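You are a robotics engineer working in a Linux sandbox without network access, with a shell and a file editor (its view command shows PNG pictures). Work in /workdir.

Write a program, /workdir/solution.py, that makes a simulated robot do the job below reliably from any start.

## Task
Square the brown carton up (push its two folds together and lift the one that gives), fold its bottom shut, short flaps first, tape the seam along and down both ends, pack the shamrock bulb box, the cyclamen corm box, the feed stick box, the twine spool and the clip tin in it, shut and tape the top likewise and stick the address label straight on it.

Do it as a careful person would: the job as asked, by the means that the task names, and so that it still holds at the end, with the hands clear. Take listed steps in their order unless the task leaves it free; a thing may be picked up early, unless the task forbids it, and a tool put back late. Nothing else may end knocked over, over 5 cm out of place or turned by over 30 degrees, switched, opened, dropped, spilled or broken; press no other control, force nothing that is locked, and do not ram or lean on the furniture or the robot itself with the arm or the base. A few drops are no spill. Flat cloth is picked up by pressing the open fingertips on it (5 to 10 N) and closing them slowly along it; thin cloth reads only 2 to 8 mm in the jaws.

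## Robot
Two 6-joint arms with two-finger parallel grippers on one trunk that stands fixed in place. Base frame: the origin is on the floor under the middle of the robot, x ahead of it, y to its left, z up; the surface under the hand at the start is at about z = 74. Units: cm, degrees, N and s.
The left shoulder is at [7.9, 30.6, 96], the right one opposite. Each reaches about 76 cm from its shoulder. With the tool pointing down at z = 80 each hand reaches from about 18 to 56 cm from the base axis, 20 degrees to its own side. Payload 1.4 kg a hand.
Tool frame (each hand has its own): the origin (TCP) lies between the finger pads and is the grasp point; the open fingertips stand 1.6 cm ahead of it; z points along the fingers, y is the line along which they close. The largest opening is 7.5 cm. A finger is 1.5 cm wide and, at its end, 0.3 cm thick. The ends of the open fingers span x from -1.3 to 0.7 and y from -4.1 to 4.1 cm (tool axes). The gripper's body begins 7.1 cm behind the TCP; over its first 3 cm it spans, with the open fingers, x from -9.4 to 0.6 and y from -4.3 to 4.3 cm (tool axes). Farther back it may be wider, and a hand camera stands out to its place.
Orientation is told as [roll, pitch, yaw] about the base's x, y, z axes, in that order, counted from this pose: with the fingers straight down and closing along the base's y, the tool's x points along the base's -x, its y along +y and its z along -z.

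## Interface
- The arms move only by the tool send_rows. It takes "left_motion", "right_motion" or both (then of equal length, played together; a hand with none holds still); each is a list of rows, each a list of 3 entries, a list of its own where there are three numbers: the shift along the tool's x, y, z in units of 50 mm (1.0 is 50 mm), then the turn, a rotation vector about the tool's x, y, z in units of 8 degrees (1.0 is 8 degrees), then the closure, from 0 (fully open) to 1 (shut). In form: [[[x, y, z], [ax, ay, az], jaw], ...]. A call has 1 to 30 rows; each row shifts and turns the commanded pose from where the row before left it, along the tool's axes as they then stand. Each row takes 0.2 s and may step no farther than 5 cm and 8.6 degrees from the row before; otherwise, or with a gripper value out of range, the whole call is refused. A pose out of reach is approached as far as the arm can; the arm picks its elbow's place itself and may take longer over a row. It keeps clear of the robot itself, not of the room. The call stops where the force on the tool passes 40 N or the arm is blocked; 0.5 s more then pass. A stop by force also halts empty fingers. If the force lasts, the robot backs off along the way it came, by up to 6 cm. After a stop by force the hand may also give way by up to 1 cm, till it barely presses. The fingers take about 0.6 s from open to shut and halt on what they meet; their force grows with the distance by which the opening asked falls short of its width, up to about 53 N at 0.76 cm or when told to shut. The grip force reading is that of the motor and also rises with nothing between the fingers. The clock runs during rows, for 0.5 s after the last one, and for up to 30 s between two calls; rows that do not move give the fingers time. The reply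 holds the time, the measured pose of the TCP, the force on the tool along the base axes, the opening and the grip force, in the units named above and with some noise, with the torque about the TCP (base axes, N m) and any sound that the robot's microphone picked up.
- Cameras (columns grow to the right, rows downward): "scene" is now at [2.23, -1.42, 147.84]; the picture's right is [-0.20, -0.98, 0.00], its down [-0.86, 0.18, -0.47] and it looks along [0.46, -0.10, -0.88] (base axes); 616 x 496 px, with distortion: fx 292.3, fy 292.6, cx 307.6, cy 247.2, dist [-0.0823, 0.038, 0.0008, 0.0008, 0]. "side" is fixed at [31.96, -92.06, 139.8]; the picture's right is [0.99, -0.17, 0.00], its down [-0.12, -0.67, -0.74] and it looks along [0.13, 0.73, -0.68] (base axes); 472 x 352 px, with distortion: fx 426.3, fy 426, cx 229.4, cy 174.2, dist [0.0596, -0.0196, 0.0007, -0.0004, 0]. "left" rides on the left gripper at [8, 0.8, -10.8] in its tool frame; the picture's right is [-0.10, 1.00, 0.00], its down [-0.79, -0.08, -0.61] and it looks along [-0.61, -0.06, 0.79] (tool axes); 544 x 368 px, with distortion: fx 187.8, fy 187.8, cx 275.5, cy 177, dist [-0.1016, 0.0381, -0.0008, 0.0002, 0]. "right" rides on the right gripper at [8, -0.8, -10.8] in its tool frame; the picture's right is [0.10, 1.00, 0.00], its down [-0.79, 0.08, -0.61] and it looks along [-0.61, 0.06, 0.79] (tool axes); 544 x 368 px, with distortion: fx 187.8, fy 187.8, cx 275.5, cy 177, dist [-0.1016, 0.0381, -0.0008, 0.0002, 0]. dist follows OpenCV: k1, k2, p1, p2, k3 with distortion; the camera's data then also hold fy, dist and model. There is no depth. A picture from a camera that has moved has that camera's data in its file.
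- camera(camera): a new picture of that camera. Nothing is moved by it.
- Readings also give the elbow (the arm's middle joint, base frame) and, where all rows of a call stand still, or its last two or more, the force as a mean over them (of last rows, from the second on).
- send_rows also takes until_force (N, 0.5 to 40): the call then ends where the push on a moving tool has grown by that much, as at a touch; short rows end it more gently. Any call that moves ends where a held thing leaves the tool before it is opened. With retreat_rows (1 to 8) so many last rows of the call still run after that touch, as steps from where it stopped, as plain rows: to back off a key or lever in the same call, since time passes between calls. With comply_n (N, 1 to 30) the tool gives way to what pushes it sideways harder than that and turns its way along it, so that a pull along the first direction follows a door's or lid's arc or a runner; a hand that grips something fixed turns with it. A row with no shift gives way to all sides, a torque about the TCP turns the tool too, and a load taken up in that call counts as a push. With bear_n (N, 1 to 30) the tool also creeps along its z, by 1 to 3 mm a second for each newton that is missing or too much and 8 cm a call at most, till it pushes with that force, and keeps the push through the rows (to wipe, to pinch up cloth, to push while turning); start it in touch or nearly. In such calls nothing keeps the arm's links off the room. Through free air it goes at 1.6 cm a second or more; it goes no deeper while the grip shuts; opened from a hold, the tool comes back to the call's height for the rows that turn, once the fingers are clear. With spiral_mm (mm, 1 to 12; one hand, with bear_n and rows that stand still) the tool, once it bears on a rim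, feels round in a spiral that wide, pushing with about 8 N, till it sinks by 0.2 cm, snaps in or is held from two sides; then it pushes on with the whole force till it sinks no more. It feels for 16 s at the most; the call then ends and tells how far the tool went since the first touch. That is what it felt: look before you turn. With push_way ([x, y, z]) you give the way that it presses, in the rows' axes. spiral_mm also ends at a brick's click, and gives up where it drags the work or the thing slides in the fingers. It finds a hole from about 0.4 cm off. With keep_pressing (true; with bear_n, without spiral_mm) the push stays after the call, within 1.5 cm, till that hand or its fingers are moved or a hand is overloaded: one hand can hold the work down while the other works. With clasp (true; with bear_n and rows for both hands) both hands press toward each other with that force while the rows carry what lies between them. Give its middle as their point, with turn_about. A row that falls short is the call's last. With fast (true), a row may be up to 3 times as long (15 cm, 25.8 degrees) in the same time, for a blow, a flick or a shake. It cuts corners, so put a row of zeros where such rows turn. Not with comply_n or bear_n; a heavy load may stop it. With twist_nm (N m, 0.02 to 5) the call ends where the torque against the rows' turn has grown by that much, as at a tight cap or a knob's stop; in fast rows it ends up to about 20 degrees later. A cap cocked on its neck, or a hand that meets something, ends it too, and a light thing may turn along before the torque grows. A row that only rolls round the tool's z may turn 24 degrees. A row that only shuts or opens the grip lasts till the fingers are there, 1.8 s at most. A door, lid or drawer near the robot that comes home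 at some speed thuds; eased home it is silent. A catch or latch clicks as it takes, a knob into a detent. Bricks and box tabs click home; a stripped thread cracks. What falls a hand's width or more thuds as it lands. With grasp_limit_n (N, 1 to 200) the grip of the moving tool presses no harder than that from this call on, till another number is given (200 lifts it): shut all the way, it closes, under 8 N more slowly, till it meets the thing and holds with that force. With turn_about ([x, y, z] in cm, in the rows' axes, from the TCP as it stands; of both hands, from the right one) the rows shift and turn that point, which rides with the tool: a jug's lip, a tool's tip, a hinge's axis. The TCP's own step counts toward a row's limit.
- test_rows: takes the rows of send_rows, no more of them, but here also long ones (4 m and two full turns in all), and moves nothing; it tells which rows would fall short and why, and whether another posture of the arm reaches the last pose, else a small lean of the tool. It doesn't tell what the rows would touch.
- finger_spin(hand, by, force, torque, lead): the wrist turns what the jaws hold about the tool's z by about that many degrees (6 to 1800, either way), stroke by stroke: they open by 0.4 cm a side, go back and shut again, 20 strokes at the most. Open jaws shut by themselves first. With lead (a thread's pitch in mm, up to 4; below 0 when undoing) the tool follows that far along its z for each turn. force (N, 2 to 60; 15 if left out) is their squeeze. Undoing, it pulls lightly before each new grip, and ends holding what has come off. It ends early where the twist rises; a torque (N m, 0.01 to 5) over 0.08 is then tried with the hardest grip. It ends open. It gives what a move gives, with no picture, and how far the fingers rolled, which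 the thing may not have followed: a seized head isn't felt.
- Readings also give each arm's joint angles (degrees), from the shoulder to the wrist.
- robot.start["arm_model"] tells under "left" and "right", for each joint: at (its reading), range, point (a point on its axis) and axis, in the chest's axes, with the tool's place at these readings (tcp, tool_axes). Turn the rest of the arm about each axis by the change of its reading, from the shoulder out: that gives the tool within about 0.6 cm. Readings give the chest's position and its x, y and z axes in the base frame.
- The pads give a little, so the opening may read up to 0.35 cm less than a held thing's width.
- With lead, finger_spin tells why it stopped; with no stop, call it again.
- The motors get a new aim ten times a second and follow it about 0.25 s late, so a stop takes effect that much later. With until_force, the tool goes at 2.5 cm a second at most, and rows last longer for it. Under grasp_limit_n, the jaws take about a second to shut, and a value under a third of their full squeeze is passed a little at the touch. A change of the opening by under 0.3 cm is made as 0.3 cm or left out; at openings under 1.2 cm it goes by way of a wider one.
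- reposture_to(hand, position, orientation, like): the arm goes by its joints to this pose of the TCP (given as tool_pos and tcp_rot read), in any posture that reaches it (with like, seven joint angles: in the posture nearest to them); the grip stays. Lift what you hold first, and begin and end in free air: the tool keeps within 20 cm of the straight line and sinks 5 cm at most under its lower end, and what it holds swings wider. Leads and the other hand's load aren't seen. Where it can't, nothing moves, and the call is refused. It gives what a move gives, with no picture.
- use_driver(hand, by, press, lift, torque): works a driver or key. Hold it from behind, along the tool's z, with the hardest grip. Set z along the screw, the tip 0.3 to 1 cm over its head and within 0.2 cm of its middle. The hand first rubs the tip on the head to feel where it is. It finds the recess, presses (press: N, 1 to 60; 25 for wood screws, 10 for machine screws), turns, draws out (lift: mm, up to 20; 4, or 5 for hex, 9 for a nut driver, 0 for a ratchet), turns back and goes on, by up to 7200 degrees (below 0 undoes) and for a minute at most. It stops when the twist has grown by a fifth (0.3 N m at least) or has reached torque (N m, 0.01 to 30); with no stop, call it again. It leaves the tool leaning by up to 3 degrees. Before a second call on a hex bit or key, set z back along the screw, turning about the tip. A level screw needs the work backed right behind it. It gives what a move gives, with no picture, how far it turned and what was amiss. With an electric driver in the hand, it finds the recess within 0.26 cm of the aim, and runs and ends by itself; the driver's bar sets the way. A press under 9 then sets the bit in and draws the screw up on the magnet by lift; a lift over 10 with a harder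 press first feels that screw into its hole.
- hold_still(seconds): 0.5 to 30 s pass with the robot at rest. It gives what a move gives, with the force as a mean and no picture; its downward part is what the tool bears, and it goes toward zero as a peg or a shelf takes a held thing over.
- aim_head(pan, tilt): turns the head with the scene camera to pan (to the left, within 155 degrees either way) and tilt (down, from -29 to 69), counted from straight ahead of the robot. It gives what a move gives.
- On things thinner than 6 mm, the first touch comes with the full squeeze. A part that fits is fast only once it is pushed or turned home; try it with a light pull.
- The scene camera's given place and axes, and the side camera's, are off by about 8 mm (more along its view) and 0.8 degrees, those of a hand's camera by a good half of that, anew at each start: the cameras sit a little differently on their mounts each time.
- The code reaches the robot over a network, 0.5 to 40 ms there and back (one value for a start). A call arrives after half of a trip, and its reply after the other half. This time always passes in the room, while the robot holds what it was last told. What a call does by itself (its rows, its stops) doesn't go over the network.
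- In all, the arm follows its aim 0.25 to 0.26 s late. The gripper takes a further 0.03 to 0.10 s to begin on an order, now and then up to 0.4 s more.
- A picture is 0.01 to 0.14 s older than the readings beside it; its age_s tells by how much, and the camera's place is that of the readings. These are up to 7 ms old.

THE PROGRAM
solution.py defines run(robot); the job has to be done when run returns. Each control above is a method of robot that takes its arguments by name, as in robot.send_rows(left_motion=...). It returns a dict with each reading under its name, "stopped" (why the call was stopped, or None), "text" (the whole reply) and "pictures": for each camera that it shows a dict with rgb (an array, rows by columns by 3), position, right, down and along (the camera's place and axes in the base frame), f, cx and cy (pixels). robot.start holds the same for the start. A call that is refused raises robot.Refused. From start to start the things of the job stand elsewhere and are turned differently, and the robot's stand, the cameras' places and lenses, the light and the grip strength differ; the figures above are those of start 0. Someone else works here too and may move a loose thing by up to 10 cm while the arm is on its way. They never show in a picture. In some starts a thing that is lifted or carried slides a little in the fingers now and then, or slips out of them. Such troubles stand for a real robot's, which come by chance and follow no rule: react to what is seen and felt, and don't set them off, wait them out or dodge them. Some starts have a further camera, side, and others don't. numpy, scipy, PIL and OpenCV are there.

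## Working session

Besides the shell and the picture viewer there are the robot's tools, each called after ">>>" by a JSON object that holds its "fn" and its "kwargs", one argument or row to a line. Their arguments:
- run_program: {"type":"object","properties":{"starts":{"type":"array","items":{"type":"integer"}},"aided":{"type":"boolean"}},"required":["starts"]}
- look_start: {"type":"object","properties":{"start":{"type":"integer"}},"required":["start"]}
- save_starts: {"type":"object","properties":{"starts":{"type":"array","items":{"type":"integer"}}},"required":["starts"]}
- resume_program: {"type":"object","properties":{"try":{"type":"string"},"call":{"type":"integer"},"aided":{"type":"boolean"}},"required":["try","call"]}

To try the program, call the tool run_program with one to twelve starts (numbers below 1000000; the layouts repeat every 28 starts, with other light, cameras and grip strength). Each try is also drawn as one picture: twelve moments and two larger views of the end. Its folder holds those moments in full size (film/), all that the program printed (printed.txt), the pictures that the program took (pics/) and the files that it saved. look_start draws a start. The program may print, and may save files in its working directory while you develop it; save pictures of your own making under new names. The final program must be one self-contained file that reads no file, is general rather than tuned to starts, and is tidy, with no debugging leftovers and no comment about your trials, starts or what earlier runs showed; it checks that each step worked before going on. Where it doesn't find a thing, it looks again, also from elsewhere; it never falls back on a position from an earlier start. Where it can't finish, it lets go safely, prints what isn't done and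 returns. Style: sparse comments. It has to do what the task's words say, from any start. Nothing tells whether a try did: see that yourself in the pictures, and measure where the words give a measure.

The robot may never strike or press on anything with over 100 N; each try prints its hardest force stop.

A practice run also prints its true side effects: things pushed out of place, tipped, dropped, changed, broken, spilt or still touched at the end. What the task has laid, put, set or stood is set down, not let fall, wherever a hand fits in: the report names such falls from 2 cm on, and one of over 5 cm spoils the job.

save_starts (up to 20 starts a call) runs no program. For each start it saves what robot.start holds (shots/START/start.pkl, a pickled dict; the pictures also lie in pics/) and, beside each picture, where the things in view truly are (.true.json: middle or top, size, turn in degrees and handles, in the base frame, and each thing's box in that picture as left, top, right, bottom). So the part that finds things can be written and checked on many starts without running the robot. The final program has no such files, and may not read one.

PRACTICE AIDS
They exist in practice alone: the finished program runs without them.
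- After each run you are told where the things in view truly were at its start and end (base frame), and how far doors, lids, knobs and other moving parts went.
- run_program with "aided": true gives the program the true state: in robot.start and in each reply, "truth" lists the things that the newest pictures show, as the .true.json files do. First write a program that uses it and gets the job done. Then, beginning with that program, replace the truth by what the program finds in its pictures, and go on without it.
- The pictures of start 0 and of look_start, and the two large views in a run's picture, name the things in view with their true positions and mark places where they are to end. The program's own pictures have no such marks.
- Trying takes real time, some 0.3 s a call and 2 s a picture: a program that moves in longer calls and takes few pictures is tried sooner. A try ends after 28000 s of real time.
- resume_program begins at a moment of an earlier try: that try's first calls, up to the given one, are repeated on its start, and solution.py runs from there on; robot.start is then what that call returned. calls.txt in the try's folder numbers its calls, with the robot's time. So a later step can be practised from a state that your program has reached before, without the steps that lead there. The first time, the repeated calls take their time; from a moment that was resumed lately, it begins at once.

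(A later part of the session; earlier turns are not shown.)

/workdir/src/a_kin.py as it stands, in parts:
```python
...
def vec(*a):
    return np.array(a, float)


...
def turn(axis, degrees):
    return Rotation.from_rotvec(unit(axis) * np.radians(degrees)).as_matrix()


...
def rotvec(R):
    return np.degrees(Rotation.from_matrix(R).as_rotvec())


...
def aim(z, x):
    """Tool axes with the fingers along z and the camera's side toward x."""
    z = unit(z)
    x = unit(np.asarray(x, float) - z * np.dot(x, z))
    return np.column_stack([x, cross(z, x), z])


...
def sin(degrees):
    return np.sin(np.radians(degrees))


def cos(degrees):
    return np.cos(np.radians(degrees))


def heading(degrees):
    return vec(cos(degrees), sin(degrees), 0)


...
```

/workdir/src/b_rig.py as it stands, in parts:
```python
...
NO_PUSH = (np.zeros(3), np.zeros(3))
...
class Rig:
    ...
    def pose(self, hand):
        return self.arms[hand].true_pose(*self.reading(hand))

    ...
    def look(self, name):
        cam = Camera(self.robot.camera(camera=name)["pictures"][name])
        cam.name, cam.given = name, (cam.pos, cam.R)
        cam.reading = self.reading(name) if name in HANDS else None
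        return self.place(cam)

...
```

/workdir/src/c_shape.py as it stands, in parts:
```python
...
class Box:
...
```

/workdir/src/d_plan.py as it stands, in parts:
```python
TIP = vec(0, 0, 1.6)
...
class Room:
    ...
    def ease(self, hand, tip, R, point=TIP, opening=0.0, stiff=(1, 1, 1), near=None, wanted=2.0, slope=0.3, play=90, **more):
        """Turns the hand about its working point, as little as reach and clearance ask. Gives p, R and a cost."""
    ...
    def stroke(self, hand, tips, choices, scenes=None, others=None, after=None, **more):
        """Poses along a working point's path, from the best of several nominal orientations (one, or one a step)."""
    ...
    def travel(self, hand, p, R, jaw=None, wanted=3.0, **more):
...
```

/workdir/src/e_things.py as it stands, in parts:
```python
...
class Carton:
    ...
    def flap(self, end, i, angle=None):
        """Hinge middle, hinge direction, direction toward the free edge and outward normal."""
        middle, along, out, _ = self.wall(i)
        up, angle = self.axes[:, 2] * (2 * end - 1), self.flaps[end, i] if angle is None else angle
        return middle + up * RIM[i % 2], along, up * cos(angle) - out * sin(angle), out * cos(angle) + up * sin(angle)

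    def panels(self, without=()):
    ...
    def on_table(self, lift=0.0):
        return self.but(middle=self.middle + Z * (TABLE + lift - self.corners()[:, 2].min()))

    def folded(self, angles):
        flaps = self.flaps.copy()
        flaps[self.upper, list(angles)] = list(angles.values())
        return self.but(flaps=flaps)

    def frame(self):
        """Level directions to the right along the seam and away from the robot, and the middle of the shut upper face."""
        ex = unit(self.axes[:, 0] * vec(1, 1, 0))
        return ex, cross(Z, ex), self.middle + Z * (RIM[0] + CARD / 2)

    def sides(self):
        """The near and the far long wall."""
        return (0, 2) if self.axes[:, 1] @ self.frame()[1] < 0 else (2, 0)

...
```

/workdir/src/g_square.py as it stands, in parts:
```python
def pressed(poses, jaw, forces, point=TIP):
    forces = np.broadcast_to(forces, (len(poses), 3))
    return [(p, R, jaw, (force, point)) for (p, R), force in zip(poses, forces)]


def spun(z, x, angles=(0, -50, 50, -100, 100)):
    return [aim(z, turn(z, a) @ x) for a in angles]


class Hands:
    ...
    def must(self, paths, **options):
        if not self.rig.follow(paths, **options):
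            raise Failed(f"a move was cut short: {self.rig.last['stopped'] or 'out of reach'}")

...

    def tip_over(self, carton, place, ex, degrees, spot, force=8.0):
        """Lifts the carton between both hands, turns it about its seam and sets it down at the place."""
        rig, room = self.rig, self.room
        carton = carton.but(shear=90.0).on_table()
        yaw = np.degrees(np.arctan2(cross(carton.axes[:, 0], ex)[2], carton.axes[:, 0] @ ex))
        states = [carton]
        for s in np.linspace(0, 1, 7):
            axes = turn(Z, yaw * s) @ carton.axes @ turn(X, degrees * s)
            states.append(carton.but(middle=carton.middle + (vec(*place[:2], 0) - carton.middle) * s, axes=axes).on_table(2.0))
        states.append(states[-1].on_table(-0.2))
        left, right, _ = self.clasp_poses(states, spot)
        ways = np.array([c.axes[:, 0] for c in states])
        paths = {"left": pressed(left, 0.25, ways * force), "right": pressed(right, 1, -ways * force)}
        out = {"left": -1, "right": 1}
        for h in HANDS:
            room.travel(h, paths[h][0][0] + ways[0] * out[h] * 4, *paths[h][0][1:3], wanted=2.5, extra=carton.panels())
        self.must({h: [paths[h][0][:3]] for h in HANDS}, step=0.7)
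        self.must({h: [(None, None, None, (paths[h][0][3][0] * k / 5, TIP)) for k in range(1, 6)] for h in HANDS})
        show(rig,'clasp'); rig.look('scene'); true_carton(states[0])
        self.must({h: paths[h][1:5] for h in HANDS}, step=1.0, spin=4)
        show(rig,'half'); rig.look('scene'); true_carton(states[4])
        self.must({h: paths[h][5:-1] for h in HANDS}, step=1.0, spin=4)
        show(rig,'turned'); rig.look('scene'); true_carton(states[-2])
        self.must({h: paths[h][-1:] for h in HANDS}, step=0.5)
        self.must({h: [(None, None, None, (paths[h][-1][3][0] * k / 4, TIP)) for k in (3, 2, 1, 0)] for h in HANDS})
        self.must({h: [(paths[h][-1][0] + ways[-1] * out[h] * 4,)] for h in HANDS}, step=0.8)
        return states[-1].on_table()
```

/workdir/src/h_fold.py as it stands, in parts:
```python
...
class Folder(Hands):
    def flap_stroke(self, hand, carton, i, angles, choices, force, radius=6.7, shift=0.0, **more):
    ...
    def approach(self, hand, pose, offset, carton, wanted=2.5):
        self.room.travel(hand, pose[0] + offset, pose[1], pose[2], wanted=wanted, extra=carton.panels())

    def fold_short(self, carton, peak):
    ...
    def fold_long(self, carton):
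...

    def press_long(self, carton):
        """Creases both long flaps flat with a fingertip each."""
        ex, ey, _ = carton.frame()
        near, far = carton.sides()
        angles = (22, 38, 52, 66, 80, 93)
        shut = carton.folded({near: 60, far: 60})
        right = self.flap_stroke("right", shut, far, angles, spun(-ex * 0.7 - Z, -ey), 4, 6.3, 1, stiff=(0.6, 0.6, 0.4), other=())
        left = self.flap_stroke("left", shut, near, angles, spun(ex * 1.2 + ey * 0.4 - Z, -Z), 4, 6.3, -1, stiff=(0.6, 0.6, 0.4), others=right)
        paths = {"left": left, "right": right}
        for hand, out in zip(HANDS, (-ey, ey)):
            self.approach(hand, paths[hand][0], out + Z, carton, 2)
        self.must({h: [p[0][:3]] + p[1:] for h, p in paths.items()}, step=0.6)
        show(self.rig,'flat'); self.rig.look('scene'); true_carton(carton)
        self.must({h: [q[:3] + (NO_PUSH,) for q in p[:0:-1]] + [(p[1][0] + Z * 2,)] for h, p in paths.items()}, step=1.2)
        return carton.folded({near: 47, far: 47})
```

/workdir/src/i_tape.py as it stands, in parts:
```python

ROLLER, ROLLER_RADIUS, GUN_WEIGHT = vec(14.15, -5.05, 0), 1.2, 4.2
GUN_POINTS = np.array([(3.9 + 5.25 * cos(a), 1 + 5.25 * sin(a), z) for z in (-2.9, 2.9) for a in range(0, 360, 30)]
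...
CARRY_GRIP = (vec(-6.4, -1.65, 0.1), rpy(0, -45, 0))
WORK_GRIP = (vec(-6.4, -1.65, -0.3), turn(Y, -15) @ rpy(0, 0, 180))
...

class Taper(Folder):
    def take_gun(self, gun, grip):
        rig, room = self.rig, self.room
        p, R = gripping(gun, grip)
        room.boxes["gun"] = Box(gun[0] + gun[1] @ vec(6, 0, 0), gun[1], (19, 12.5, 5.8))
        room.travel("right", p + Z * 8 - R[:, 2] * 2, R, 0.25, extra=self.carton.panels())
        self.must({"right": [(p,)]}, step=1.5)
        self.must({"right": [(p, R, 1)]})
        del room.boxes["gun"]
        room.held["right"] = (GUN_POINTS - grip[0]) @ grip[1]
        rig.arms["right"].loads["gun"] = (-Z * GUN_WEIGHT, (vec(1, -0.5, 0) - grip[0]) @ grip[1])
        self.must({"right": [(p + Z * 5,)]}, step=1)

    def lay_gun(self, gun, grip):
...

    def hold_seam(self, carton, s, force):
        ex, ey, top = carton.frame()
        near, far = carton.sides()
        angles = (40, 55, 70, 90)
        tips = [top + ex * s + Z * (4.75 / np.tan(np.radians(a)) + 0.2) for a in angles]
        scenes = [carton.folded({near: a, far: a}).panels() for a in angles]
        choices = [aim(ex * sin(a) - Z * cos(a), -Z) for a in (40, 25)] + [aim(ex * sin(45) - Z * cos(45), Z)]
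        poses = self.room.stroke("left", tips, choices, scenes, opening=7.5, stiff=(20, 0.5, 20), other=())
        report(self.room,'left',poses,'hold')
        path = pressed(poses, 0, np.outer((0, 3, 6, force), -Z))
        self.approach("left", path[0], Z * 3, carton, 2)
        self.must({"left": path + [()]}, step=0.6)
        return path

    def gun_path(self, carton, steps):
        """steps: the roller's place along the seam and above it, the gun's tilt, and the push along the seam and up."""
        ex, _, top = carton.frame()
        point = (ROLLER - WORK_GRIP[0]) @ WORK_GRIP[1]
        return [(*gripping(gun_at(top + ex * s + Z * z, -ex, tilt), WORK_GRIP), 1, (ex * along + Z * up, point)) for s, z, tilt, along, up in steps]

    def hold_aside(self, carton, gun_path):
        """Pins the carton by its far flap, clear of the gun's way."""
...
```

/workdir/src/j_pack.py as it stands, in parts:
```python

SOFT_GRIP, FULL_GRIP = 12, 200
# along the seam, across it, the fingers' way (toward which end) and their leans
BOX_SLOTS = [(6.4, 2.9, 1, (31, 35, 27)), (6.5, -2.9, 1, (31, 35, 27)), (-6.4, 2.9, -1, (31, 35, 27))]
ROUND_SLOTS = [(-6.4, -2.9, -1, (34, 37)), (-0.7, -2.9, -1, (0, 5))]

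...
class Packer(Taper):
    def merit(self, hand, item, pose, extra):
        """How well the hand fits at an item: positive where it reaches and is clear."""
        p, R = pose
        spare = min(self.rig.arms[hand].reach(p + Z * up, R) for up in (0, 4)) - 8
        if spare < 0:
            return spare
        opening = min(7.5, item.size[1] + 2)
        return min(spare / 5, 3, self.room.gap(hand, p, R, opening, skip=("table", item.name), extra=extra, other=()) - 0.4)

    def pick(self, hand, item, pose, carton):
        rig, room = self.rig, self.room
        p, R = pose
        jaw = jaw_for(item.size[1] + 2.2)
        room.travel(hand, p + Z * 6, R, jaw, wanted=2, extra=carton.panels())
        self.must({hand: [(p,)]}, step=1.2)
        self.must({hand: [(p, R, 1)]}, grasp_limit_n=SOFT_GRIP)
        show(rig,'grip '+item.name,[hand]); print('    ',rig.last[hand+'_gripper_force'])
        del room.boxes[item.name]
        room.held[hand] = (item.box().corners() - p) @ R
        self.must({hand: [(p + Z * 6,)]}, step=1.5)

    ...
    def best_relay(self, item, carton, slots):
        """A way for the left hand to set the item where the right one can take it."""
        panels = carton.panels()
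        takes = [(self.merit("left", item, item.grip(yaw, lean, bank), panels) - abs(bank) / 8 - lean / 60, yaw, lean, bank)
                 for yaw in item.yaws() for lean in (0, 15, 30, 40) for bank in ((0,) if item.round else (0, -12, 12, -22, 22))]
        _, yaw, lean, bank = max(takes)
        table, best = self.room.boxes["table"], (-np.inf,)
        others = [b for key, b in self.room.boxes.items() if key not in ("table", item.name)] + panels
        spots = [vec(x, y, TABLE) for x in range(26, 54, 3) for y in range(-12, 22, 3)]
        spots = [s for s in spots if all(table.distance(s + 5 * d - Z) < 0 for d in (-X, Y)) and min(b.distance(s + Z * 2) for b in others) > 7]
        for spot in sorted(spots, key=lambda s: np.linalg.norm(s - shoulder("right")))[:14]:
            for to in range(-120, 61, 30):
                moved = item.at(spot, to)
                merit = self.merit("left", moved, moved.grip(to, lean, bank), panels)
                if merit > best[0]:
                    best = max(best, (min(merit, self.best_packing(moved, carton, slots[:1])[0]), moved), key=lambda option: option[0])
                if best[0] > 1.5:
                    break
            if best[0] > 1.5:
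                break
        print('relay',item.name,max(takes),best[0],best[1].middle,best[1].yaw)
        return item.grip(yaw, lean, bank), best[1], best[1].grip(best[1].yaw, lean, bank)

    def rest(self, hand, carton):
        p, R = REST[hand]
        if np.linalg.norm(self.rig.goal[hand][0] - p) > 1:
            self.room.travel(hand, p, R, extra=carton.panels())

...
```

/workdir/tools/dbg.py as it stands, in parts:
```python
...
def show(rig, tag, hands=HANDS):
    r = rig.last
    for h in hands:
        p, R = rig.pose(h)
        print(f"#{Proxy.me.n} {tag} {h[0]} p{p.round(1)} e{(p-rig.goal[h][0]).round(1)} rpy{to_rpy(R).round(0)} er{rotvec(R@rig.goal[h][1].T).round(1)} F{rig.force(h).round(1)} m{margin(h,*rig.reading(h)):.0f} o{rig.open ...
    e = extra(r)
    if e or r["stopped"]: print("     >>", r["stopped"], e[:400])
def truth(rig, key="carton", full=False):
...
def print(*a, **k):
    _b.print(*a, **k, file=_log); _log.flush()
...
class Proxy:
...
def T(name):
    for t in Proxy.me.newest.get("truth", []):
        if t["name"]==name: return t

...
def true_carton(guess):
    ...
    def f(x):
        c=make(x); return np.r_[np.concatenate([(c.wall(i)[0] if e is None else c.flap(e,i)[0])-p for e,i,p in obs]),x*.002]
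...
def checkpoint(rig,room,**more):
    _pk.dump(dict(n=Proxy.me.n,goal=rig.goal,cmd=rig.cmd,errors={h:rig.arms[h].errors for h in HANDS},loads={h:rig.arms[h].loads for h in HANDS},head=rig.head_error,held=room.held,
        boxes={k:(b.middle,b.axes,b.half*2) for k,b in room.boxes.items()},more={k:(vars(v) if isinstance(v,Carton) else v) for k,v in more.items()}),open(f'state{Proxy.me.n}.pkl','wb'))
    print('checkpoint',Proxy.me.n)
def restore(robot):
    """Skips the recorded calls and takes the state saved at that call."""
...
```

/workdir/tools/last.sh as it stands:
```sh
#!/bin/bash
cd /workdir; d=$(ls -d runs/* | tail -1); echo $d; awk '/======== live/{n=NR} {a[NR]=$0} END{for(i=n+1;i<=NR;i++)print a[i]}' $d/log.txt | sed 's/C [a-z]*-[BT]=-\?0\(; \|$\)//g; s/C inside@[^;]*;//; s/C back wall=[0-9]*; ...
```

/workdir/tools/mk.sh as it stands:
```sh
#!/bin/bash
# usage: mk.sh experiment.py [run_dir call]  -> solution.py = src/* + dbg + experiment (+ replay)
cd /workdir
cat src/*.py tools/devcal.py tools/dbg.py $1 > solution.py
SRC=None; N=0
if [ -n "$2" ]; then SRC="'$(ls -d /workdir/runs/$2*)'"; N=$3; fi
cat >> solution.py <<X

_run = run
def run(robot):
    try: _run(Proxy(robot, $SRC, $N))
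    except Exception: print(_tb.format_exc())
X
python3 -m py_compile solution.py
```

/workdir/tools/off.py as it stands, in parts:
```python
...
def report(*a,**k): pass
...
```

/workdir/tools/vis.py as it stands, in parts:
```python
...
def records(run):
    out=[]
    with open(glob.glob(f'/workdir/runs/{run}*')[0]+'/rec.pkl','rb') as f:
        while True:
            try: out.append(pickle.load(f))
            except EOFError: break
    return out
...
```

View /workdir/v/a.png

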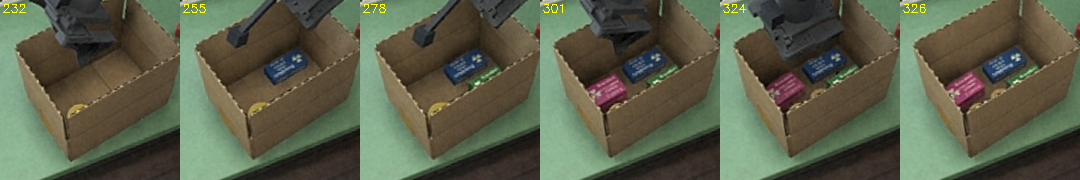

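```bash
cd /workdir && python3 - <<'E'
s=open('/workdir/src/j_pack.py').read()
s=s.replace('''        p, R = pose
        middle = p - ey''','''        p, R = pose
        foot = R.T @ (placed.middle - p - Z * placed.size[2] / 2)
        p, R, _ = self.room.ease("right", p + R @ foot, R, foot, item.size[1] + 1, (2, 4, 6), wanted=1.0, skip=("table", "item"), extra=carton.panels(), other=())
        print('     bank',rotvec(pose[1].T@R))
        middle = p - ey''')
s=s.replace("[(6.4, 2.9, 1, (31, 35, 27)), (6.5, -2.9, 1, (31, 35, 27)), (-6.4, 2.9, -1, (31, 35, 27))]","[(6.5, -3.3, 1, (31, 35, 27)), (6.4, 2.3, 1, (31, 35, 27)), (-6.4, 2.3, -1, (31, 35, 27))]")
s=s.replace("[(-6.4, -2.9, -1, (34, 37)), (-0.7, -2.9, -1, (0, 5))]","[(-6.4, -3.4, -1, (34, 37)), (-0.7, -3.4, -1, (0, 5))]")
s=s.replace('skip=("table", item.name)','skip=("table", "item " + item.name)').replace('room.boxes[item.name]','room.boxes["item " + item.name]').replace('key not in ("table", item.name)','key not in ("table", "item " + item.name)')
open('/workdir/src/j_pack.py','w').write(s)
s=open('/workdir/src/i_tape.py').read()
s=s.replace('''class Taper(Folder):
''','''def gun_boxes(gun):
    middle, axes = gun
    return {"gun head": Box(middle + axes @ vec(7, 0, 0), axes, (17, 12.5, 5.8)),
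            "gun handle": Box(middle + axes @ vec(-8.4, -1.65, 0), axes, (14, 3, 3.4))}


class Taper(Folder):
''')
s=s.replace('room.boxes["gun"] = Box(gun[0] + gun[1] @ vec(6, 0, 0), gun[1], (19, 12.5, 5.8))','room.boxes.update(gun_boxes(gun))')
s=s.replace('del room.boxes["gun"]','del room.boxes["gun head"], room.boxes["gun handle"]')
s=s.replace('self.must({"right": [(p, R, 1)]})\n        del','self.must({"right": [(p, R, 1)]}, grasp_limit_n=FULL_GRIP)\n        del')
s+='''
    def tape(self, carton):
        rig, room = self.rig, self.room
        ex, ey, top = carton.frame()
        shut = carton.folded({0: 90, 1: 90, 2: 90, 3: 90})

        def roll(steps, brace=None):
            paths = {"right": self.gun_path(carton, steps)}
            if brace is not None:
                paths["left"] = [(None, None, None, (ex * brace - Z * 13, TIP))]
            self.must(paths, step=0.6, spin=3)

        def let_go():
            self.must({"left": [(None, None, None, NO_PUSH), (rig.goal["left"][0] + Z * 4 - ex * 1.5,)]}, step=1)

        room.travel("right", *self.gun_path(carton, [(17, -6.5, 12, 0, 0)])[0][:2], extra=carton.panels(), wanted=2)
        self.hold_seam(carton, -8, 12)
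        roll([(13.6, -6.5, 12, 0, 0)], 0)
        roll([(13.5, -6.5, 12, -6, 0), (13.5, -1.5, 12, -6, 2)], 5)
        show(rig,'up'); rig.look('scene'); true_carton(carton)
        roll([(13.5, 0, 12, -3, 2), (13.2, 2.0, 10, 0, 1), (11.8, 2.0, 8, 0, 0), (11.5, 1.3, 6, 0, 0)], 1)
        roll([(11.5, 1.3, 6, 0, -6), (1, 1.3, 0, -1, -6)], 1)
        let_go()
        over = [(-6, 1.3, -15, 0, -6), (-10.5, 1.3, -35, 0, -6), (-12.2, 1.3, -45, 0, -4), (-13.5, 1.6, -50, 0, 0),
                (-14.8, 0.5, -54, 0, 0), (-14.8, -1.8, -55, 0, 0), (-13.5, -1.8, -55, 0, 0)]
        down = [(-13.5, -1.8, -55, 6, 0), (-13.5, -6.7, -55, 6, -1)]
        self.hold_aside(shut, self.gun_path(carton, over[:2] + over[4:5] + down[1:]))
        roll(over)
        roll(down, -4)
        show(rig,'down'); rig.look('scene'); true_carton(carton)
        roll([(-13.5, -6.7, -42, 5, 0), (-14, -6.7, -28, 4, 0)], -3)
        roll([(-14.2, -6.7, -28, 0, 0), (-18, -5, -28, 0, 0), (-19, 4, -28, 0, 0)], 0)
        let_go()
        return shut
'''
s=s.replace("ROLLER, ROLLER_RADIUS, GUN_WEIGHT","SOFT_GRIP, FULL_GRIP = 12, 200\nROLLER, ROLLER_RADIUS, GUN_WEIGHT")
open('/workdir/src/i_tape.py','w').write(s)
s=open('/workdir/src/j_pack.py').read().replace("SOFT_GRIP, FULL_GRIP = 12, 200\n",""); open('/workdir/src/j_pack.py','w').write(s)
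E
cat > exp/e27.py <<'E'
def run(robot):
    rig,room,d=restore(robot); c=d['c']; H=Packer(rig,room); H.carton=c
    for k in list(room.boxes):
        if k.endswith(('box','spool','tin','gun')): del room.boxes[k]
    gun=(vec(41.9,-54,76.9),turn(Z,-128)); room.boxes.update(gun_boxes(gun))
    c=H.fold_short(c,126); rig.look('scene'); c=true_carton(c)
    c=H.fold_long(c); rig.look('scene'); c=true_carton(c)
    c=H.press_long(c); rig.look('scene'); c=true_carton(c); checkpoint(rig,room,c=c)
    c=H.tip_over(c,(44,-20),heading(-56),0,(0,2.5),11)
    rig.look('scene'); H.carton=c=true_carton(c); checkpoint(rig,room,c=c)
    H.rest('left',c); H.take_gun(gun,WORK_GRIP)
    H.carton=c=H.tape(c)
    G=turn(Z,-112); gun=(vec(43,-48,76.9)-G@CARRY_GRIP[0]*vec(1,1,0),G)
    H.lay_gun(gun,WORK_GRIP); H.rest('right',c); H.rest('left',c); rig.look('scene'); c=true_carton(c); truth(rig,'gun'); checkpoint(rig,room,c=c)
E
tools/mk.sh exp/e27.py 049 274 && python3 tools/dry.py 4 | cut -c1-150
```

```text
======== live from 274
flap3 left cost 0.1 margins [51, 53, 56, 59, 62, 55, 48, 42, 36, 31] z [ 0.16 -0.8  -0.57] [ 0.07 -0.35 -0.93] x [-0.12  0.56 -0.82] [-0.19  0.91 -0.3
flap1 right cost 0.2 margins [15, 16, 16, 16, 16, 16, 17, 19, 20, 21] z [ 0.08  0.69 -0.72] [-0.07  0.35 -0.93] x [-0.06 -0.72 -0.7 ] [ 0.18 -0.92 -0.
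pinch2 left cost 0.3 margins [30, 32, 31, 28, 24, 18, 15] z [ 0.2  -0.97 -0.17] [ 0.01 -1.   -0.05] x [-0.04  0.17 -0.98] [-0.97  0.01 -0.24]
pinch0 left cost 5.8 margins [33, 39, 33, 23, 15, 9, 3] z [ 0.2  -0.97 -0.17] [ 0.45 -0.89 -0.1 ] x [-0.04  0.17 -0.98] [ 0.86  0.46 -0.24]
flap0 right cost 0.0 margins [16, 16, 16, 16, 16, 18] z [-0.05  0.59 -0.8 ] [-0.13  0.49 -0.87] x [ 0.3  -0.76 -0.58] [ 0.27 -0.82 -0.5 ]
flap2 left cost 1.1 margins [19, 18, 17, 19, 27, 28] z [ 0.39 -0.68 -0.62] [ 0.41 -0.56 -0.72] x [0.91 0.4  0.14] [0.83 0.55 0.04]
checkpoint 308
 left cost 0.0 margins [41, 42, 41, 38, 36, 34, 33, 33, 28] z [ 0.19 -0.92 -0.34] [ 0.53 -0.78 -0.34] x [-0.07  0.33 -0.94] [-0.19  0.28 -0.94]
 right cost 0.0 margins [21, 21, 21, 21, 21, 21, 21, 21, 22] z [ 0.39  0.84 -0.38] [ 0.37  0.84 -0.4 ] x [-0.91  0.42 -0.01] [-0.9   0.42  0.05]
checkpoint 321
hold left cost 0.0 margins [20, 27, 30, 34] z [ 0.24 -0.35 -0.91] [ 0.24 -0.35 -0.91] x [-0.51  0.75 -0.42] [-0.51  0.75 -0.42]
aside left cost 0.0 margins [21] z [-0.22 -0.76 -0.62] [-0.22 -0.76 -0.62] x [-0.69  0.57 -0.45] [-0.69  0.57 -0.45]
checkpoint 357
 8s
```

>>> {"fn": "resume_program", "kwargs": {
  "try": "049_start4",
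  "call": 274,
  "aided": true
}}

```text
start 4: the program ran to its end; ended at 906 s after 83 calls; force stops 0; side effects: feed stick box was let fall 2 cm into its place; picture: runs/050_start4/film.png
truly, at the start (base frame, cm): brown carton middle [49.5, -6.5, 74.2], turned -90.0 degrees; shamrock bulb box middle [50.2, 33.1, 76.0], turned 86.0 degrees; brown carton inside top [45.0, -6.5, 82.8], turned -90.0 degrees; cyclamen corm box middle [58.4, 27.0, 76.0], turned 121.0 degrees; feed stick box middle [41.2, 25.3, 75.2], turned 130.0 degrees; twine spool middle [69.4, 27.5, 75.9], turned 145.0 degrees; clip tin middle [39.6, 13.8, 75.5], turned -174.0 degrees; address label middle [59.0, 14.0, 81.5], turned -90.0 degrees; brown carton front bottom flap middle [40.1, -6.5, 74.2], turned to 0.0 degrees (shut 90.0, open 0.0); brown carton left bottom flap middle [40.5, -3.0, 74.9], turned to 0.0 degrees (shut 90.0, open 0.0); brown carton back bottom flap middle [40.1, -23.5, 75.2], turned to 0.0 degrees (shut 90.0, open 0.0); brown carton left wall middle [49.5, -3.0, 74.9], turned to 2.0 degrees (shut 90.0, open 0.0); brown carton right bottom flap middle [40.5, -27.0, 74.5], turned to -0.0 degrees (shut 90.0, open 0.0); brown carton back wall middle [49.5, -23.5, 75.2], turned to 178.0 degrees (shut 90.0, open 0.0); spider plantlet middle [49.9, 73.3, 79.8], turned 90.0 degrees; brown carton right wall middle [49.5, -27.0, 74.5], turned to 2.0 degrees (shut 90.0, open 0.0)
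truly, at the end (base frame, cm): brown carton middle [40.6, -1.9, 79.2], turned -63.0 degrees; shamrock bulb box middle [33.3, -12.6, 76.7], turned -64.0 degrees; brown carton inside top [32.9, -5.8, 74.8], turned -63.0 degrees; cyclamen corm box middle [32.9, 0.7, 76.7], turned -60.0 degrees; feed stick box middle [39.5, -8.9, 75.9], turned 116.0 degrees; twine spool middle [28.9, -6.6, 76.2], turned 135.0 degrees; clip tin middle [26.6, -2.0, 76.2], turned -84.0 degrees; address label middle [59.0, 14.0, 81.5], turned -90.0 degrees; red tape gun middle [41.8, -54.9, 76.9], turned -112.0 degrees; brown carton right top flap middle [36.4, -12.9, 84.2], turned to 85.7 degrees (shut 90.0, open 0.0); brown carton right wall middle [38.4, -16.7, 79.2], turned to 89.9 degrees (shut 90.0, open 0.0); brown carton back top flap middle [27.3, -8.7, 87.9], turned to 33.9 degrees (shut 90.0, open 0.0); brown carton right bottom flap middle [36.4, -12.8, 74.5], turned to 89.7 degrees (shut 90.0, open 0.0); brown carton back wall middle [25.1, -9.8, 79.2], turned to 90.1 degrees (shut 90.0, open 0.0); brown carton left wall middle [27.3, 5.0, 79.2], turned to 89.9 degrees (shut 90.0, open 0.0); brown carton front top flap middle [38.5, -3.0, 87.9], turned to 33.7 degrees (shut 90.0, open 0.0)
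truly, parts that move: brown carton front bottom flap turns from 90 (shut) to 0 (open) degrees: 0 at the start, 0 to 90.2 on the way, 90 at the end; brown carton left bottom flap turns from 90 (shut) to 0 (open) degrees: 0 at the start, 0 to 89.9 on the way, 89.7 at the end; brown carton back bottom flap turns from 90 (shut) to 0 (open) degrees: 0 at the start, 0 to 90.2 on the way, 90 at the end; brown carton left wall turns from 90 (shut) to 0 (open) degrees: 2 at the start, 2 to 89.9 on the way, 89.9 at the end; brown carton right bottom flap turns from 90 (shut) to 0 (open) degrees: -0 at the start, -0 to 89.9 on the way, 89.7 at the end; brown carton back wall turns from 90 (shut) to 0 (open) degrees: 178 at the start, 90.1 to 178 on the way, 90.1 at the end; brown carton right wall turns from 90 (shut) to 0 (open) degrees: 2 at the start, 2 to 89.9 on the way, 89.9 at the end; brown carton right top flap turns from 90 (shut) to 0 (open) degrees: 0 at the start, 0 to 126.2 on the way, 85.7 at the end
```

```bash
cd /workdir && tools/last.sh | cut -c1-150 | grep -v ' cost ' ; python3 tools/zoom.py scene 42,-17,84 22 14 7 160
```

```text
runs/050_start4
     carton [ 42.3 -17.6  79.2] moved[ 0. -0.  0.] turned[ 0. -0.  0.] shear 90 flaps [[90, 90, 90, 90], [2, 66, 1, 65]] (9 parts, res 0.1)
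#282 pinch l p[31.6 -8.7 91.3] e[-0.1  0.  -0. ] rpy[ -1. -80. -78.] er[-0.2  0.1  0.3] F[-0.6  0.7  0.4] m29 o0.29
#285 45 l p[36.  -7.8 89.5] e[-0.3  0.1  0. ] rpy[-79. -49.  -3.] er[-0.1 -1.8 -0.2] F[-4.3  4.3  4.8] m27 o0.32
#285 45 r p[ 43.6 -12.5  85.4] e[ 0.1 -0.3  0.2] rpy[  0.  36. -78.] er[-0.5 -0.3  0.1] F[ 0.1 -0.3  3.4] m36 o0.0
     >> None the right forearm leant on something, up to 4 N
     carton [ 42.3 -17.6  79.2] moved[-0. -0. -0.] turned[ 0. -0. -0.] shear 90 flaps [[90, 90, 90, 90], [1, 90, 39, 94]] (9 parts, res 0.1)
#288 76 l p[38.4 -7.5 86.2] e[ 0.1 -0.1  0.2] rpy[-87. -16.   0.] er[-0.3 -2.1  0.5] F[-0.3  1.5  4.2] m14 o0.29
     carton [ 42.5 -17.7  79.2] moved[ 0.2 -0.1 -0. ] turned[ 0.  0. -1.] shear 90 flaps [[90, 90, 90, 90], [1, 89, 73, 89]] (10 parts, res 0.1)
     carton [ 42.7 -17.5  79.2] moved[ 0.4  0.1 -0. ] turned[ 0.  0. -0.] shear 90 flaps [[90, 90, 90, 90], [1, 86, 35, 86]] (9 parts, res 0.1)
#296 pinch l p[49.1 -5.2 91.4] e[0.  0.1 0.1] rpy[  0. -80. -79.] er[-0.3 -0.1  0.3] F[-0.1  0.3  0.6] m33 o0.32
#297 76 l p[42.3 -6.7 86.3] e[-0.1 -0.1  0.3] rpy[  85.  -15. -153.] er[-1.3  1.  -0.9] F[-1.2  2.5  2.5] m2 o0.35
     carton [ 42.8 -17.6  79.2] moved[ 0.1 -0.1  0. ] turned[ 0. -0.  0.] shear 90 flaps [[90, 90, 90, 90], [73, 89, 34, 89]] (9 parts, res 0.1)
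     carton [ 42.8 -17.6  79.2] moved[ 0.1 -0.1 -0. ] turned[-0.  0.  0.] shear 90 flaps [[90, 90, 90, 90], [35, 86, 34, 86]] (9 parts, res 0.1)
#305 flat l p[ 39.3 -16.8  86. ] e[-0.3 -0.7  0.6] rpy[  43.  -31. -123.] er[-1.5 -0.2 -1.1] F[-1.3  0.4  5.7] m65 o0.0
#305 flat r p[ 45.6 -19.1  86.1] e[ 0.2 -0.1  0.4] rpy[ 22. -28.  56.] er[-0.2 -0.5 -0.2] F[ 0.  -0.5  5.2] m26 o0.0
     carton [ 42.8 -17.7  79.2] moved[ 0. -0.  0.] turned[-0. -0. -0.] shear 90 flaps [[90, 90, 90, 90], [90, 90, 90, 90]] (9 parts, res 0.1)
     carton [ 42.8 -17.6  79.2] moved[ 0. -0.  0.] turned[-0.  0. -0.] shear 90 flaps [[90, 90, 90, 90], [45, 87, 44, 87]] (9 parts, res 0.1)
checkpoint 308
#312 clasp l p[40.1 -4.2 82.5] e[ 0.1 -0.1  0.2] rpy[  1. -71. -80.] er[-0.7 -0.7 -0.4] F[-2.2 10.5  1.6] m40 o5.65
#312 clasp r p[ 44.5 -31.1  82.1] e[-0.1 -0.1 -0.3] rpy[ 68.  -0. -24.] er[0.2 0.3 0.3] F[ 1.  -7.6  0.8] m21 o0.0
     carton [ 42.8 -17.6  79.2] moved[-0.   0.1 -0.1] turned[0. 0. 0.] shear 90 flaps [[90, 90, 90, 90], [45, 87, 44, 87]] (9 parts, res 0.1)
#314 half l p[39.  -7.8 87.4] e[ 1.  -1.8  3. ] rpy[ 14. -77. -82.] er[-5.5 -5.6 -2. ] F[-1.7  5.3  0.5] m29 o5.65
#314 half r p[ 46.3 -30.1  84.3] e[-1.2  1.5 -0.1] rpy[ 68.   6. -23.] er[2.6 4.  1.5] F[-1.9 -2.9  1.2] m20 o0.0
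     carton [ 41.4 -16.9  80. ] moved[-2.   1.9 -1.3] turned[ 4.  1. -5.] shear 90 flaps [[90, 90, 90, 90], [37, 86, 38, 86]] (9 parts, res 0.1)
#316 turned l p[ 37.4 -10.5  88.6] e[ 1.2 -2.   4.2] rpy[  5. -79. -62.] er[-7.4 -6.  -1.2] F[-2.8  4.  -0.1] m26 o5.65
#316 turned r p[ 48.7 -29.8  84.4] e[-1.7  1.7 -0. ] rpy[ 69.   9. -23.] er[3.3 5.2 1.7] F[ 0.6 -3.1  1.4] m20 o0.0
     carton [ 40.4 -18.1  80.8] moved[-3.6  1.9 -0.5] turned[ 7.  4. -7.] shear 90 flaps [[90, 90, 90, 90], [35, 86, 36, 86]] (9 parts, res 0.0)
     carton [ 41.3 -18.8  79.2] moved[-2.7  1.2 -0.1] turned[ 0. -0. -5.] shear 90 flaps [[90, 90, 90, 90], [33, 86, 33, 86]] (10 parts, res 0.1)
checkpoint 321
#333 up l p[38.9 -9.8 86.2] e[1.8 1.4 0.1] rpy[  5. -25. -62.] er[ 2.5 -3.9  1.5] F[-0.5  6.1 13.8] m47 o7.48
#333 up r p[ 51.7 -36.7 102.4] e[0.  0.4 0. ] rpy[ 41. -71.  -9.] er[ 0.4 -0.6  1.4] F[ 3.2 -4.9 -5.8] m33 o2.17
     >> None heard: rip
     carton [ 40.5 -19.   79.2] moved[-0.7 -0.2  0. ] turned[-0.  0.  4.] shear 90 flaps [[90, 90, 90, 90], [57, 86, 45, 89]] (9 parts, res 0.1)
#343 down l p[42.2 -2.8 78.3] e[-1.1  4.2 -7.2] rpy[-38. -15. -47.] er[13.9  3.   0.3] F[ 1.8 -0.3  0.2] m24 o0.0
#343 down r p[28.8  2.6 91.5] e[ 0.9 -3.7 -0.9] rpy[-80. -21.  95.] er[-12.3  -2.3  -6. ] F[ 0.1 -0.3 -0.3] m19 o2.17
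     carton [ 35.8 -11.   79.3] moved[-5.4  7.8  0. ] turned[-0.  0.  2.] shear 90 flaps [[90, 90, 90, 90], [34, 86, 33, 97]] (8 parts, res 0.1)
     carton [32.9 -5.9 79.2] moved[-8.4 12.9 -0. ] turned[-0. -0. -2.] shear 90 flaps [[90, 90, 90, 90], [34, 86, 34, 90]] (8 parts, res 0.1)
     T: red tape gun@[41.8, -54.9, 76.9] y-112.0 t0
checkpoint 357
```

View /workdir/v/a.png

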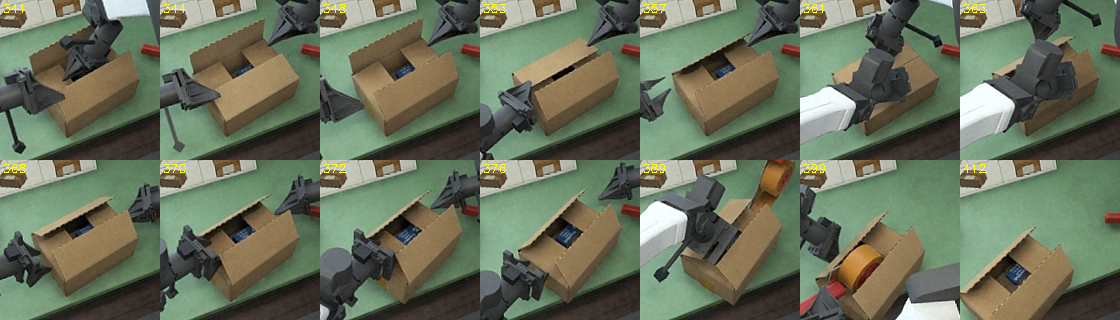

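```bash
cd /workdir && python3 - <<'E'
exec(open('tools/vis.py').read())
SK=("_tool_pos","_tcp_rot","_ft_force","_torque","_opening","_gripper_force","_joint angles","_elbow","chest ","head pan","clock","joints allow","mean force","stops so far")
R=records('050')
for i,r in enumerate(R):
    if r[0] in('send_rows','hold_still'):
        e=[l for l in r[2]['text'].split('\n') if l and not any(s in l for s in SK)]
        if e: print(i,r[0],e, r[2].get('right_tool_pos') if 'heard' in str(e) else '')
print([k for k in R[333][2] if not k.startswith(('left','right'))]); print(R[333][2]['text'][-400:])
E
```

```text
105 send_rows ['heard: rip'] [56.35, -36.67, 110.63]
111 send_rows ['heard: rip, rip, rip, rip, rip'] [45.83, -21.42, 114.39]
119 send_rows ['heard: rip, rip'] [38.63, -10.65, 114.58]
120 send_rows ['heard: rip, rip'] [31.0, 0.3, 111.05]
124 send_rows ['heard: rip'] [28.65, 3.97, 105.39]
127 send_rows ['heard: rip'] [28.61, 3.96, 101.66]
130 send_rows ['heard: snap'] [33.28, -2.23, 107.74]
205 send_rows ['the right forearm leant on something, up to 9 N'] 
206 send_rows ['the right forearm leant on something, up to 10 N'] 
207 send_rows ['the right forearm leant on something, up to 9 N'] 
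247 send_rows ['the right forearm leant on something, up to 5 N'] 
248 send_rows ['the right forearm leant on something, up to 6 N'] 
249 send_rows ['the right forearm leant on something, up to 5 N'] 
285 send_rows ['the right forearm leant on something, up to 4 N'] 
333 send_rows ['heard: rip'] [52.11, -36.51, 102.11]
340 send_rows ['heard: snap'] [36.27, -11.31, 101.9]
342 send_rows ['the left forearm leant on something, up to 9 N'] 
346 send_rows ['the left forearm leant on something, up to 8 N'] 
347 send_rows ['the left forearm leant on something, up to 7 N'] 
348 send_rows ['the left forearm leant on something, up to 6 N'] 
['stopped', 'text', 'clock', 'chest position', 'chest axes', 'head pan, tilt', 'heard', 'truth', 'pictures']
ght_gripper_force: 58.1
right_joint angles: [-24.5, 10.7, 0.0, 112.3, -7.4, 34.9, -9.9]
right_elbow: [12.29, -32.91, 121.91]
left joints allow a turn about the tool's z of: [110.0, -130.0]
right joints allow a turn about the tool's z of: [120.0, -120.0]
chest position: [0.0, 0.01, 96.01]
chest axes: [[1.0, 0.0, 0.0001], [0.0, 1.0, 0.0], [-0.0001, 0.0, 1.0]]
head pan, tilt: [-10.0, 52.0]
heard: rip
```

```bash
cd /workdir
python3 - <<'E'
import re
s=open('/workdir/src/h_fold.py').read()
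i=s.index('    def press_long')
s=s[:i]+'''    def hold_shut(self, carton):
        """The right hand presses the far flap flat, then the open left hand takes the near one along and holds both."""
        ex, ey, _ = carton.frame()
        near, far = carton.sides()
        angles = (18, 35, 50, 65, 80, 92)
        right = self.flap_stroke("right", carton, far, angles, spun(-ex * 0.7 - Z, -ey), 4, 6.3, 3, stiff=(0.6, 0.6, 0.4), other=())
        self.approach("right", right[0], ey + Z, carton, 2)
        self.must({"right": [right[0][:3]] + right[1:]}, step=0.6)
        carton = carton.folded({far: 90})
        flaps = [carton.flap(carton.upper, near, a) for a in angles]
        tips = [hinge + way * r + out * 0.4 + ey * 3.9 - ex * 8 for (hinge, _, way, out), r in zip(flaps, np.linspace(6, 4.6, 6))]
        scenes = [carton.folded({near: a}).panels() for a in angles]
        choices = [aim(ex * sin(a) - Z * cos(a), -Z) for a in (40, 25)] + [aim(ex * sin(45) - Z * cos(45), Z)]
        poses = self.room.stroke("left", tips, choices, scenes, opening=7.5, stiff=(20, 0.5, 20))
        report(self.room,'left',poses,'hold')
        left = pressed(poses, 0, [-f[3] * n for f, n in zip(flaps, (0, 3, 4, 5, 7, 12))])
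        self.approach("left", left[0], Z * 3.5, carton, 1.5)
        self.must({"left": left + [()]}, step=0.6)
        p = right[-1][0]
        self.must({"right": [(p, None, 1, NO_PUSH), (p + Z * 5 + ex * 2,)]}, step=1.2)
        return carton.folded({0: 90, 1: 90, 2: 90, 3: 90})
'''
open('/workdir/src/h_fold.py','w').write(s)
s=open('/workdir/src/i_tape.py').read()
i=s.index('    def hold_seam'); j=s.index('    def gun_path')
s=s[:i]+s[j:]
s=s.replace("        self.hold_seam(carton, -8, 12)\n","").replace("        shut = carton.folded({0: 90, 1: 90, 2: 90, 3: 90})\n","").replace("self.hold_aside(shut,","self.hold_aside(carton,").replace("        return shut\n","")
open('/workdir/src/i_tape.py','w').write(s)
s=open('/workdir/src/g_square.py').read()
s=s.replace("spot, force=8.0):","spot, lift=2.0, force=8.0):").replace("axes=axes).on_table(2.0))","axes=axes).on_table(lift))")
open('/workdir/src/g_square.py','w').write(s)
E
cat > exp/e27.py <<'E'
def run(robot):
    rig,room,d=restore(robot); c=d['c']; H=Packer(rig,room); H.carton=c
    for k in list(room.boxes):
        if k.endswith(('box','spool','tin','gun')): del room.boxes[k]
    gun=(vec(41.9,-54,76.9),turn(Z,-128)); room.boxes.update(gun_boxes(gun))
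    c=H.fold_short(c,126); rig.look('scene'); c=true_carton(c)
    c=H.fold_long(c); rig.look('scene'); c=true_carton(c); checkpoint(rig,room,c=c)
    c=H.tip_over(c,(44,-20),heading(-56),0,(0,0.3),0)
    rig.look('scene'); H.carton=c=true_carton(c); checkpoint(rig,room,c=c)
    c=H.hold_shut(c); show(rig,'hold'); rig.look('scene'); H.carton=c=true_carton(c)
    H.take_gun(gun,WORK_GRIP)
    H.tape(c)
    G=turn(Z,-112); gun=(vec(43,-48,76.9)-G@CARRY_GRIP[0]*vec(1,1,0),G)
    H.lay_gun(gun,WORK_GRIP); H.rest('right',c); H.rest('left',c); rig.look('scene'); c=true_carton(c); truth(rig,'gun'); checkpoint(rig,room,c=c)
E
tools/mk.sh exp/e27.py 049 274 && python3 tools/dry.py 4 | cut -c1-150 | tail -12
cat > tools/heard.py <<'E'
exec(open('/workdir/tools/vis.py').read())
SK=("_tool_pos","_tcp_rot","_ft_force","_torque","_opening","_gripper_force","_joint angles","_elbow","chest ","head pan","clock","joints allow","mean force","stops so far")
run=sys.argv[1]; first=int(sys.argv[2]) if len(sys.argv)>2 else 0
for i,r in enumerate(records(run)):
    if r[0] in('send_rows','hold_still') and i>first:
        e=[l for l in r[2]['text'].split('\n') if l and not any(s in l for s in SK)]
        if e: print(i,'; '.join(e)[:150],end=' | ')
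print()
E
```

```text
flap1 right cost 0.2 margins [15, 16, 16, 16, 16, 16, 17, 19, 20, 21] z [ 0.08  0.69 -0.72] [-0.07  0.35 -0.93] x [-0.06 -0.72 -0.7 ] [ 0.18 -0.92 -0.
pinch2 left cost 0.3 margins [30, 32, 31, 28, 24, 18, 15] z [ 0.2  -0.97 -0.17] [ 0.01 -1.   -0.05] x [-0.04  0.17 -0.98] [-0.97  0.01 -0.24]
pinch0 left cost 5.8 margins [33, 39, 33, 23, 15, 9, 3] z [ 0.2  -0.97 -0.17] [ 0.45 -0.89 -0.1 ] x [-0.04  0.17 -0.98] [ 0.86  0.46 -0.24]
checkpoint 302
 left cost 0.0 margins [45, 45, 45, 42, 39, 37, 36, 35, 36] z [ 0.18 -0.88 -0.43] [ 0.5  -0.75 -0.44] x [-0.09  0.42 -0.9 ] [-0.24  0.36 -0.9 ]
 right cost 0.1 margins [26, 26, 28, 29, 29, 31, 30, 30, 32] z [ 0.46  0.76 -0.46] [ 0.34  0.76 -0.55] x [-0.89  0.42 -0.18] [-0.93  0.34 -0.1 ]
checkpoint 315
flap0 right cost 0.2 margins [15, 15, 15, 15, 15, 18] z [ 0.08  0.53 -0.84] [-0.06  0.48 -0.87] x [-0.94 -0.23 -0.24] [-0.92 -0.37 -0.14]
hold left cost 0.0 margins [22, 24, 27, 30, 32, 34] z [ 0.24 -0.35 -0.91] [ 0.24 -0.35 -0.91] x [-0.51  0.75 -0.42] [-0.51  0.75 -0.42]
aside left cost 0.0 margins [21] z [-0.22 -0.76 -0.62] [-0.22 -0.76 -0.62] x [-0.69  0.57 -0.45] [-0.69  0.57 -0.45]
checkpoint 353
 8s
```

>>> {"fn": "resume_program", "kwargs": {
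  "try": "049_start4",
  "call": 274,
  "aided": true
}}

```text
start 4: the program ran to its end; ended at 886 s after 79 calls; force stops 0; side effects: parcel front top is still touched; feed stick box was let fall 2 cm into its place; picture: runs/051_start4/film.png
truly, at the start (base frame, cm): brown carton middle [49.5, -6.5, 74.2], turned -90.0 degrees; shamrock bulb box middle [50.2, 33.1, 76.0], turned 86.0 degrees; brown carton inside top [45.0, -6.5, 82.8], turned -90.0 degrees; cyclamen corm box middle [58.4, 27.0, 76.0], turned 121.0 degrees; feed stick box middle [41.2, 25.3, 75.2], turned 130.0 degrees; twine spool middle [69.4, 27.5, 75.9], turned 145.0 degrees; clip tin middle [39.6, 13.8, 75.5], turned -174.0 degrees; address label middle [59.0, 14.0, 81.5], turned -90.0 degrees; brown carton front bottom flap middle [40.1, -6.5, 74.2], turned to 0.0 degrees (shut 90.0, open 0.0); brown carton left bottom flap middle [40.5, -3.0, 74.9], turned to 0.0 degrees (shut 90.0, open 0.0); brown carton back bottom flap middle [40.1, -23.5, 75.2], turned to 0.0 degrees (shut 90.0, open 0.0); brown carton left wall middle [49.5, -3.0, 74.9], turned to 2.0 degrees (shut 90.0, open 0.0); brown carton right bottom flap middle [40.5, -27.0, 74.5], turned to -0.0 degrees (shut 90.0, open 0.0); brown carton back wall middle [49.5, -23.5, 75.2], turned to 178.0 degrees (shut 90.0, open 0.0); spider plantlet middle [49.9, 73.3, 79.8], turned 90.0 degrees; brown carton right wall middle [49.5, -27.0, 74.5], turned to 2.0 degrees (shut 90.0, open 0.0)
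truly, at the end (base frame, cm): brown carton middle [28.3, -4.9, 80.8], turned -90.0 degrees; brown carton inside top [26.3, -4.9, 71.3], turned -90.0 degrees; cyclamen corm box middle [24.3, 1.0, 71.8], turned -86.0 degrees; feed stick box middle [24.4, -11.2, 70.7], turned 90.0 degrees; twine spool middle [21.3, -4.7, 67.4], turned 106.0 degrees; address label middle [59.0, 14.0, 81.5], turned -90.0 degrees; red tape gun middle [42.1, -55.0, 76.9], turned -112.0 degrees; brown carton right wall middle [22.8, -17.1, 74.0], turned to 89.9 degrees (shut 90.0, open 0.0); brown carton right top flap middle [19.0, -12.7, 77.1], turned to 87.5 degrees (shut 90.0, open 0.0); brown carton left wall middle [22.8, 7.3, 74.0], turned to 89.9 degrees (shut 90.0, open 0.0); spider plantlet middle [49.9, 73.3, 79.8], turned 90.0 degrees; brown carton front top flap middle [20.1, -4.9, 82.9], turned to 53.4 degrees (shut 90.0, open 0.0)
truly, parts that move: brown carton front bottom flap turns from 90 (shut) to 0 (open) degrees: 0 at the start, 0 to 90.2 on the way, 90 at the end; brown carton left bottom flap turns from 90 (shut) to 0 (open) degrees: 0 at the start, 0 to 89.9 on the way, 89.7 at the end; brown carton back bottom flap turns from 90 (shut) to 0 (open) degrees: 0 at the start, 0 to 0 on the way, 0 at the end; brown carton left wall turns from 90 (shut) to 0 (open) degrees: 2 at the start, 2 to 89.9 on the way, 89.9 at the end; brown carton right bottom flap turns from 90 (shut) to 0 (open) degrees: -0 at the start, -0 to 89.9 on the way, 89.7 at the end; brown carton back wall turns from 90 (shut) to 0 (open) degrees: 178 at the start, 90.1 to 178 on the way, 90.1 at the end; brown carton right wall turns from 90 (shut) to 0 (open) degrees: 2 at the start, 2 to 89.9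 on the way, 89.9 at the end; brown carton right top flap turns from 90 (shut) to 0 (open) degrees: 0 at the start, 0 to 126.1 on the way, 87.5 at the end
```

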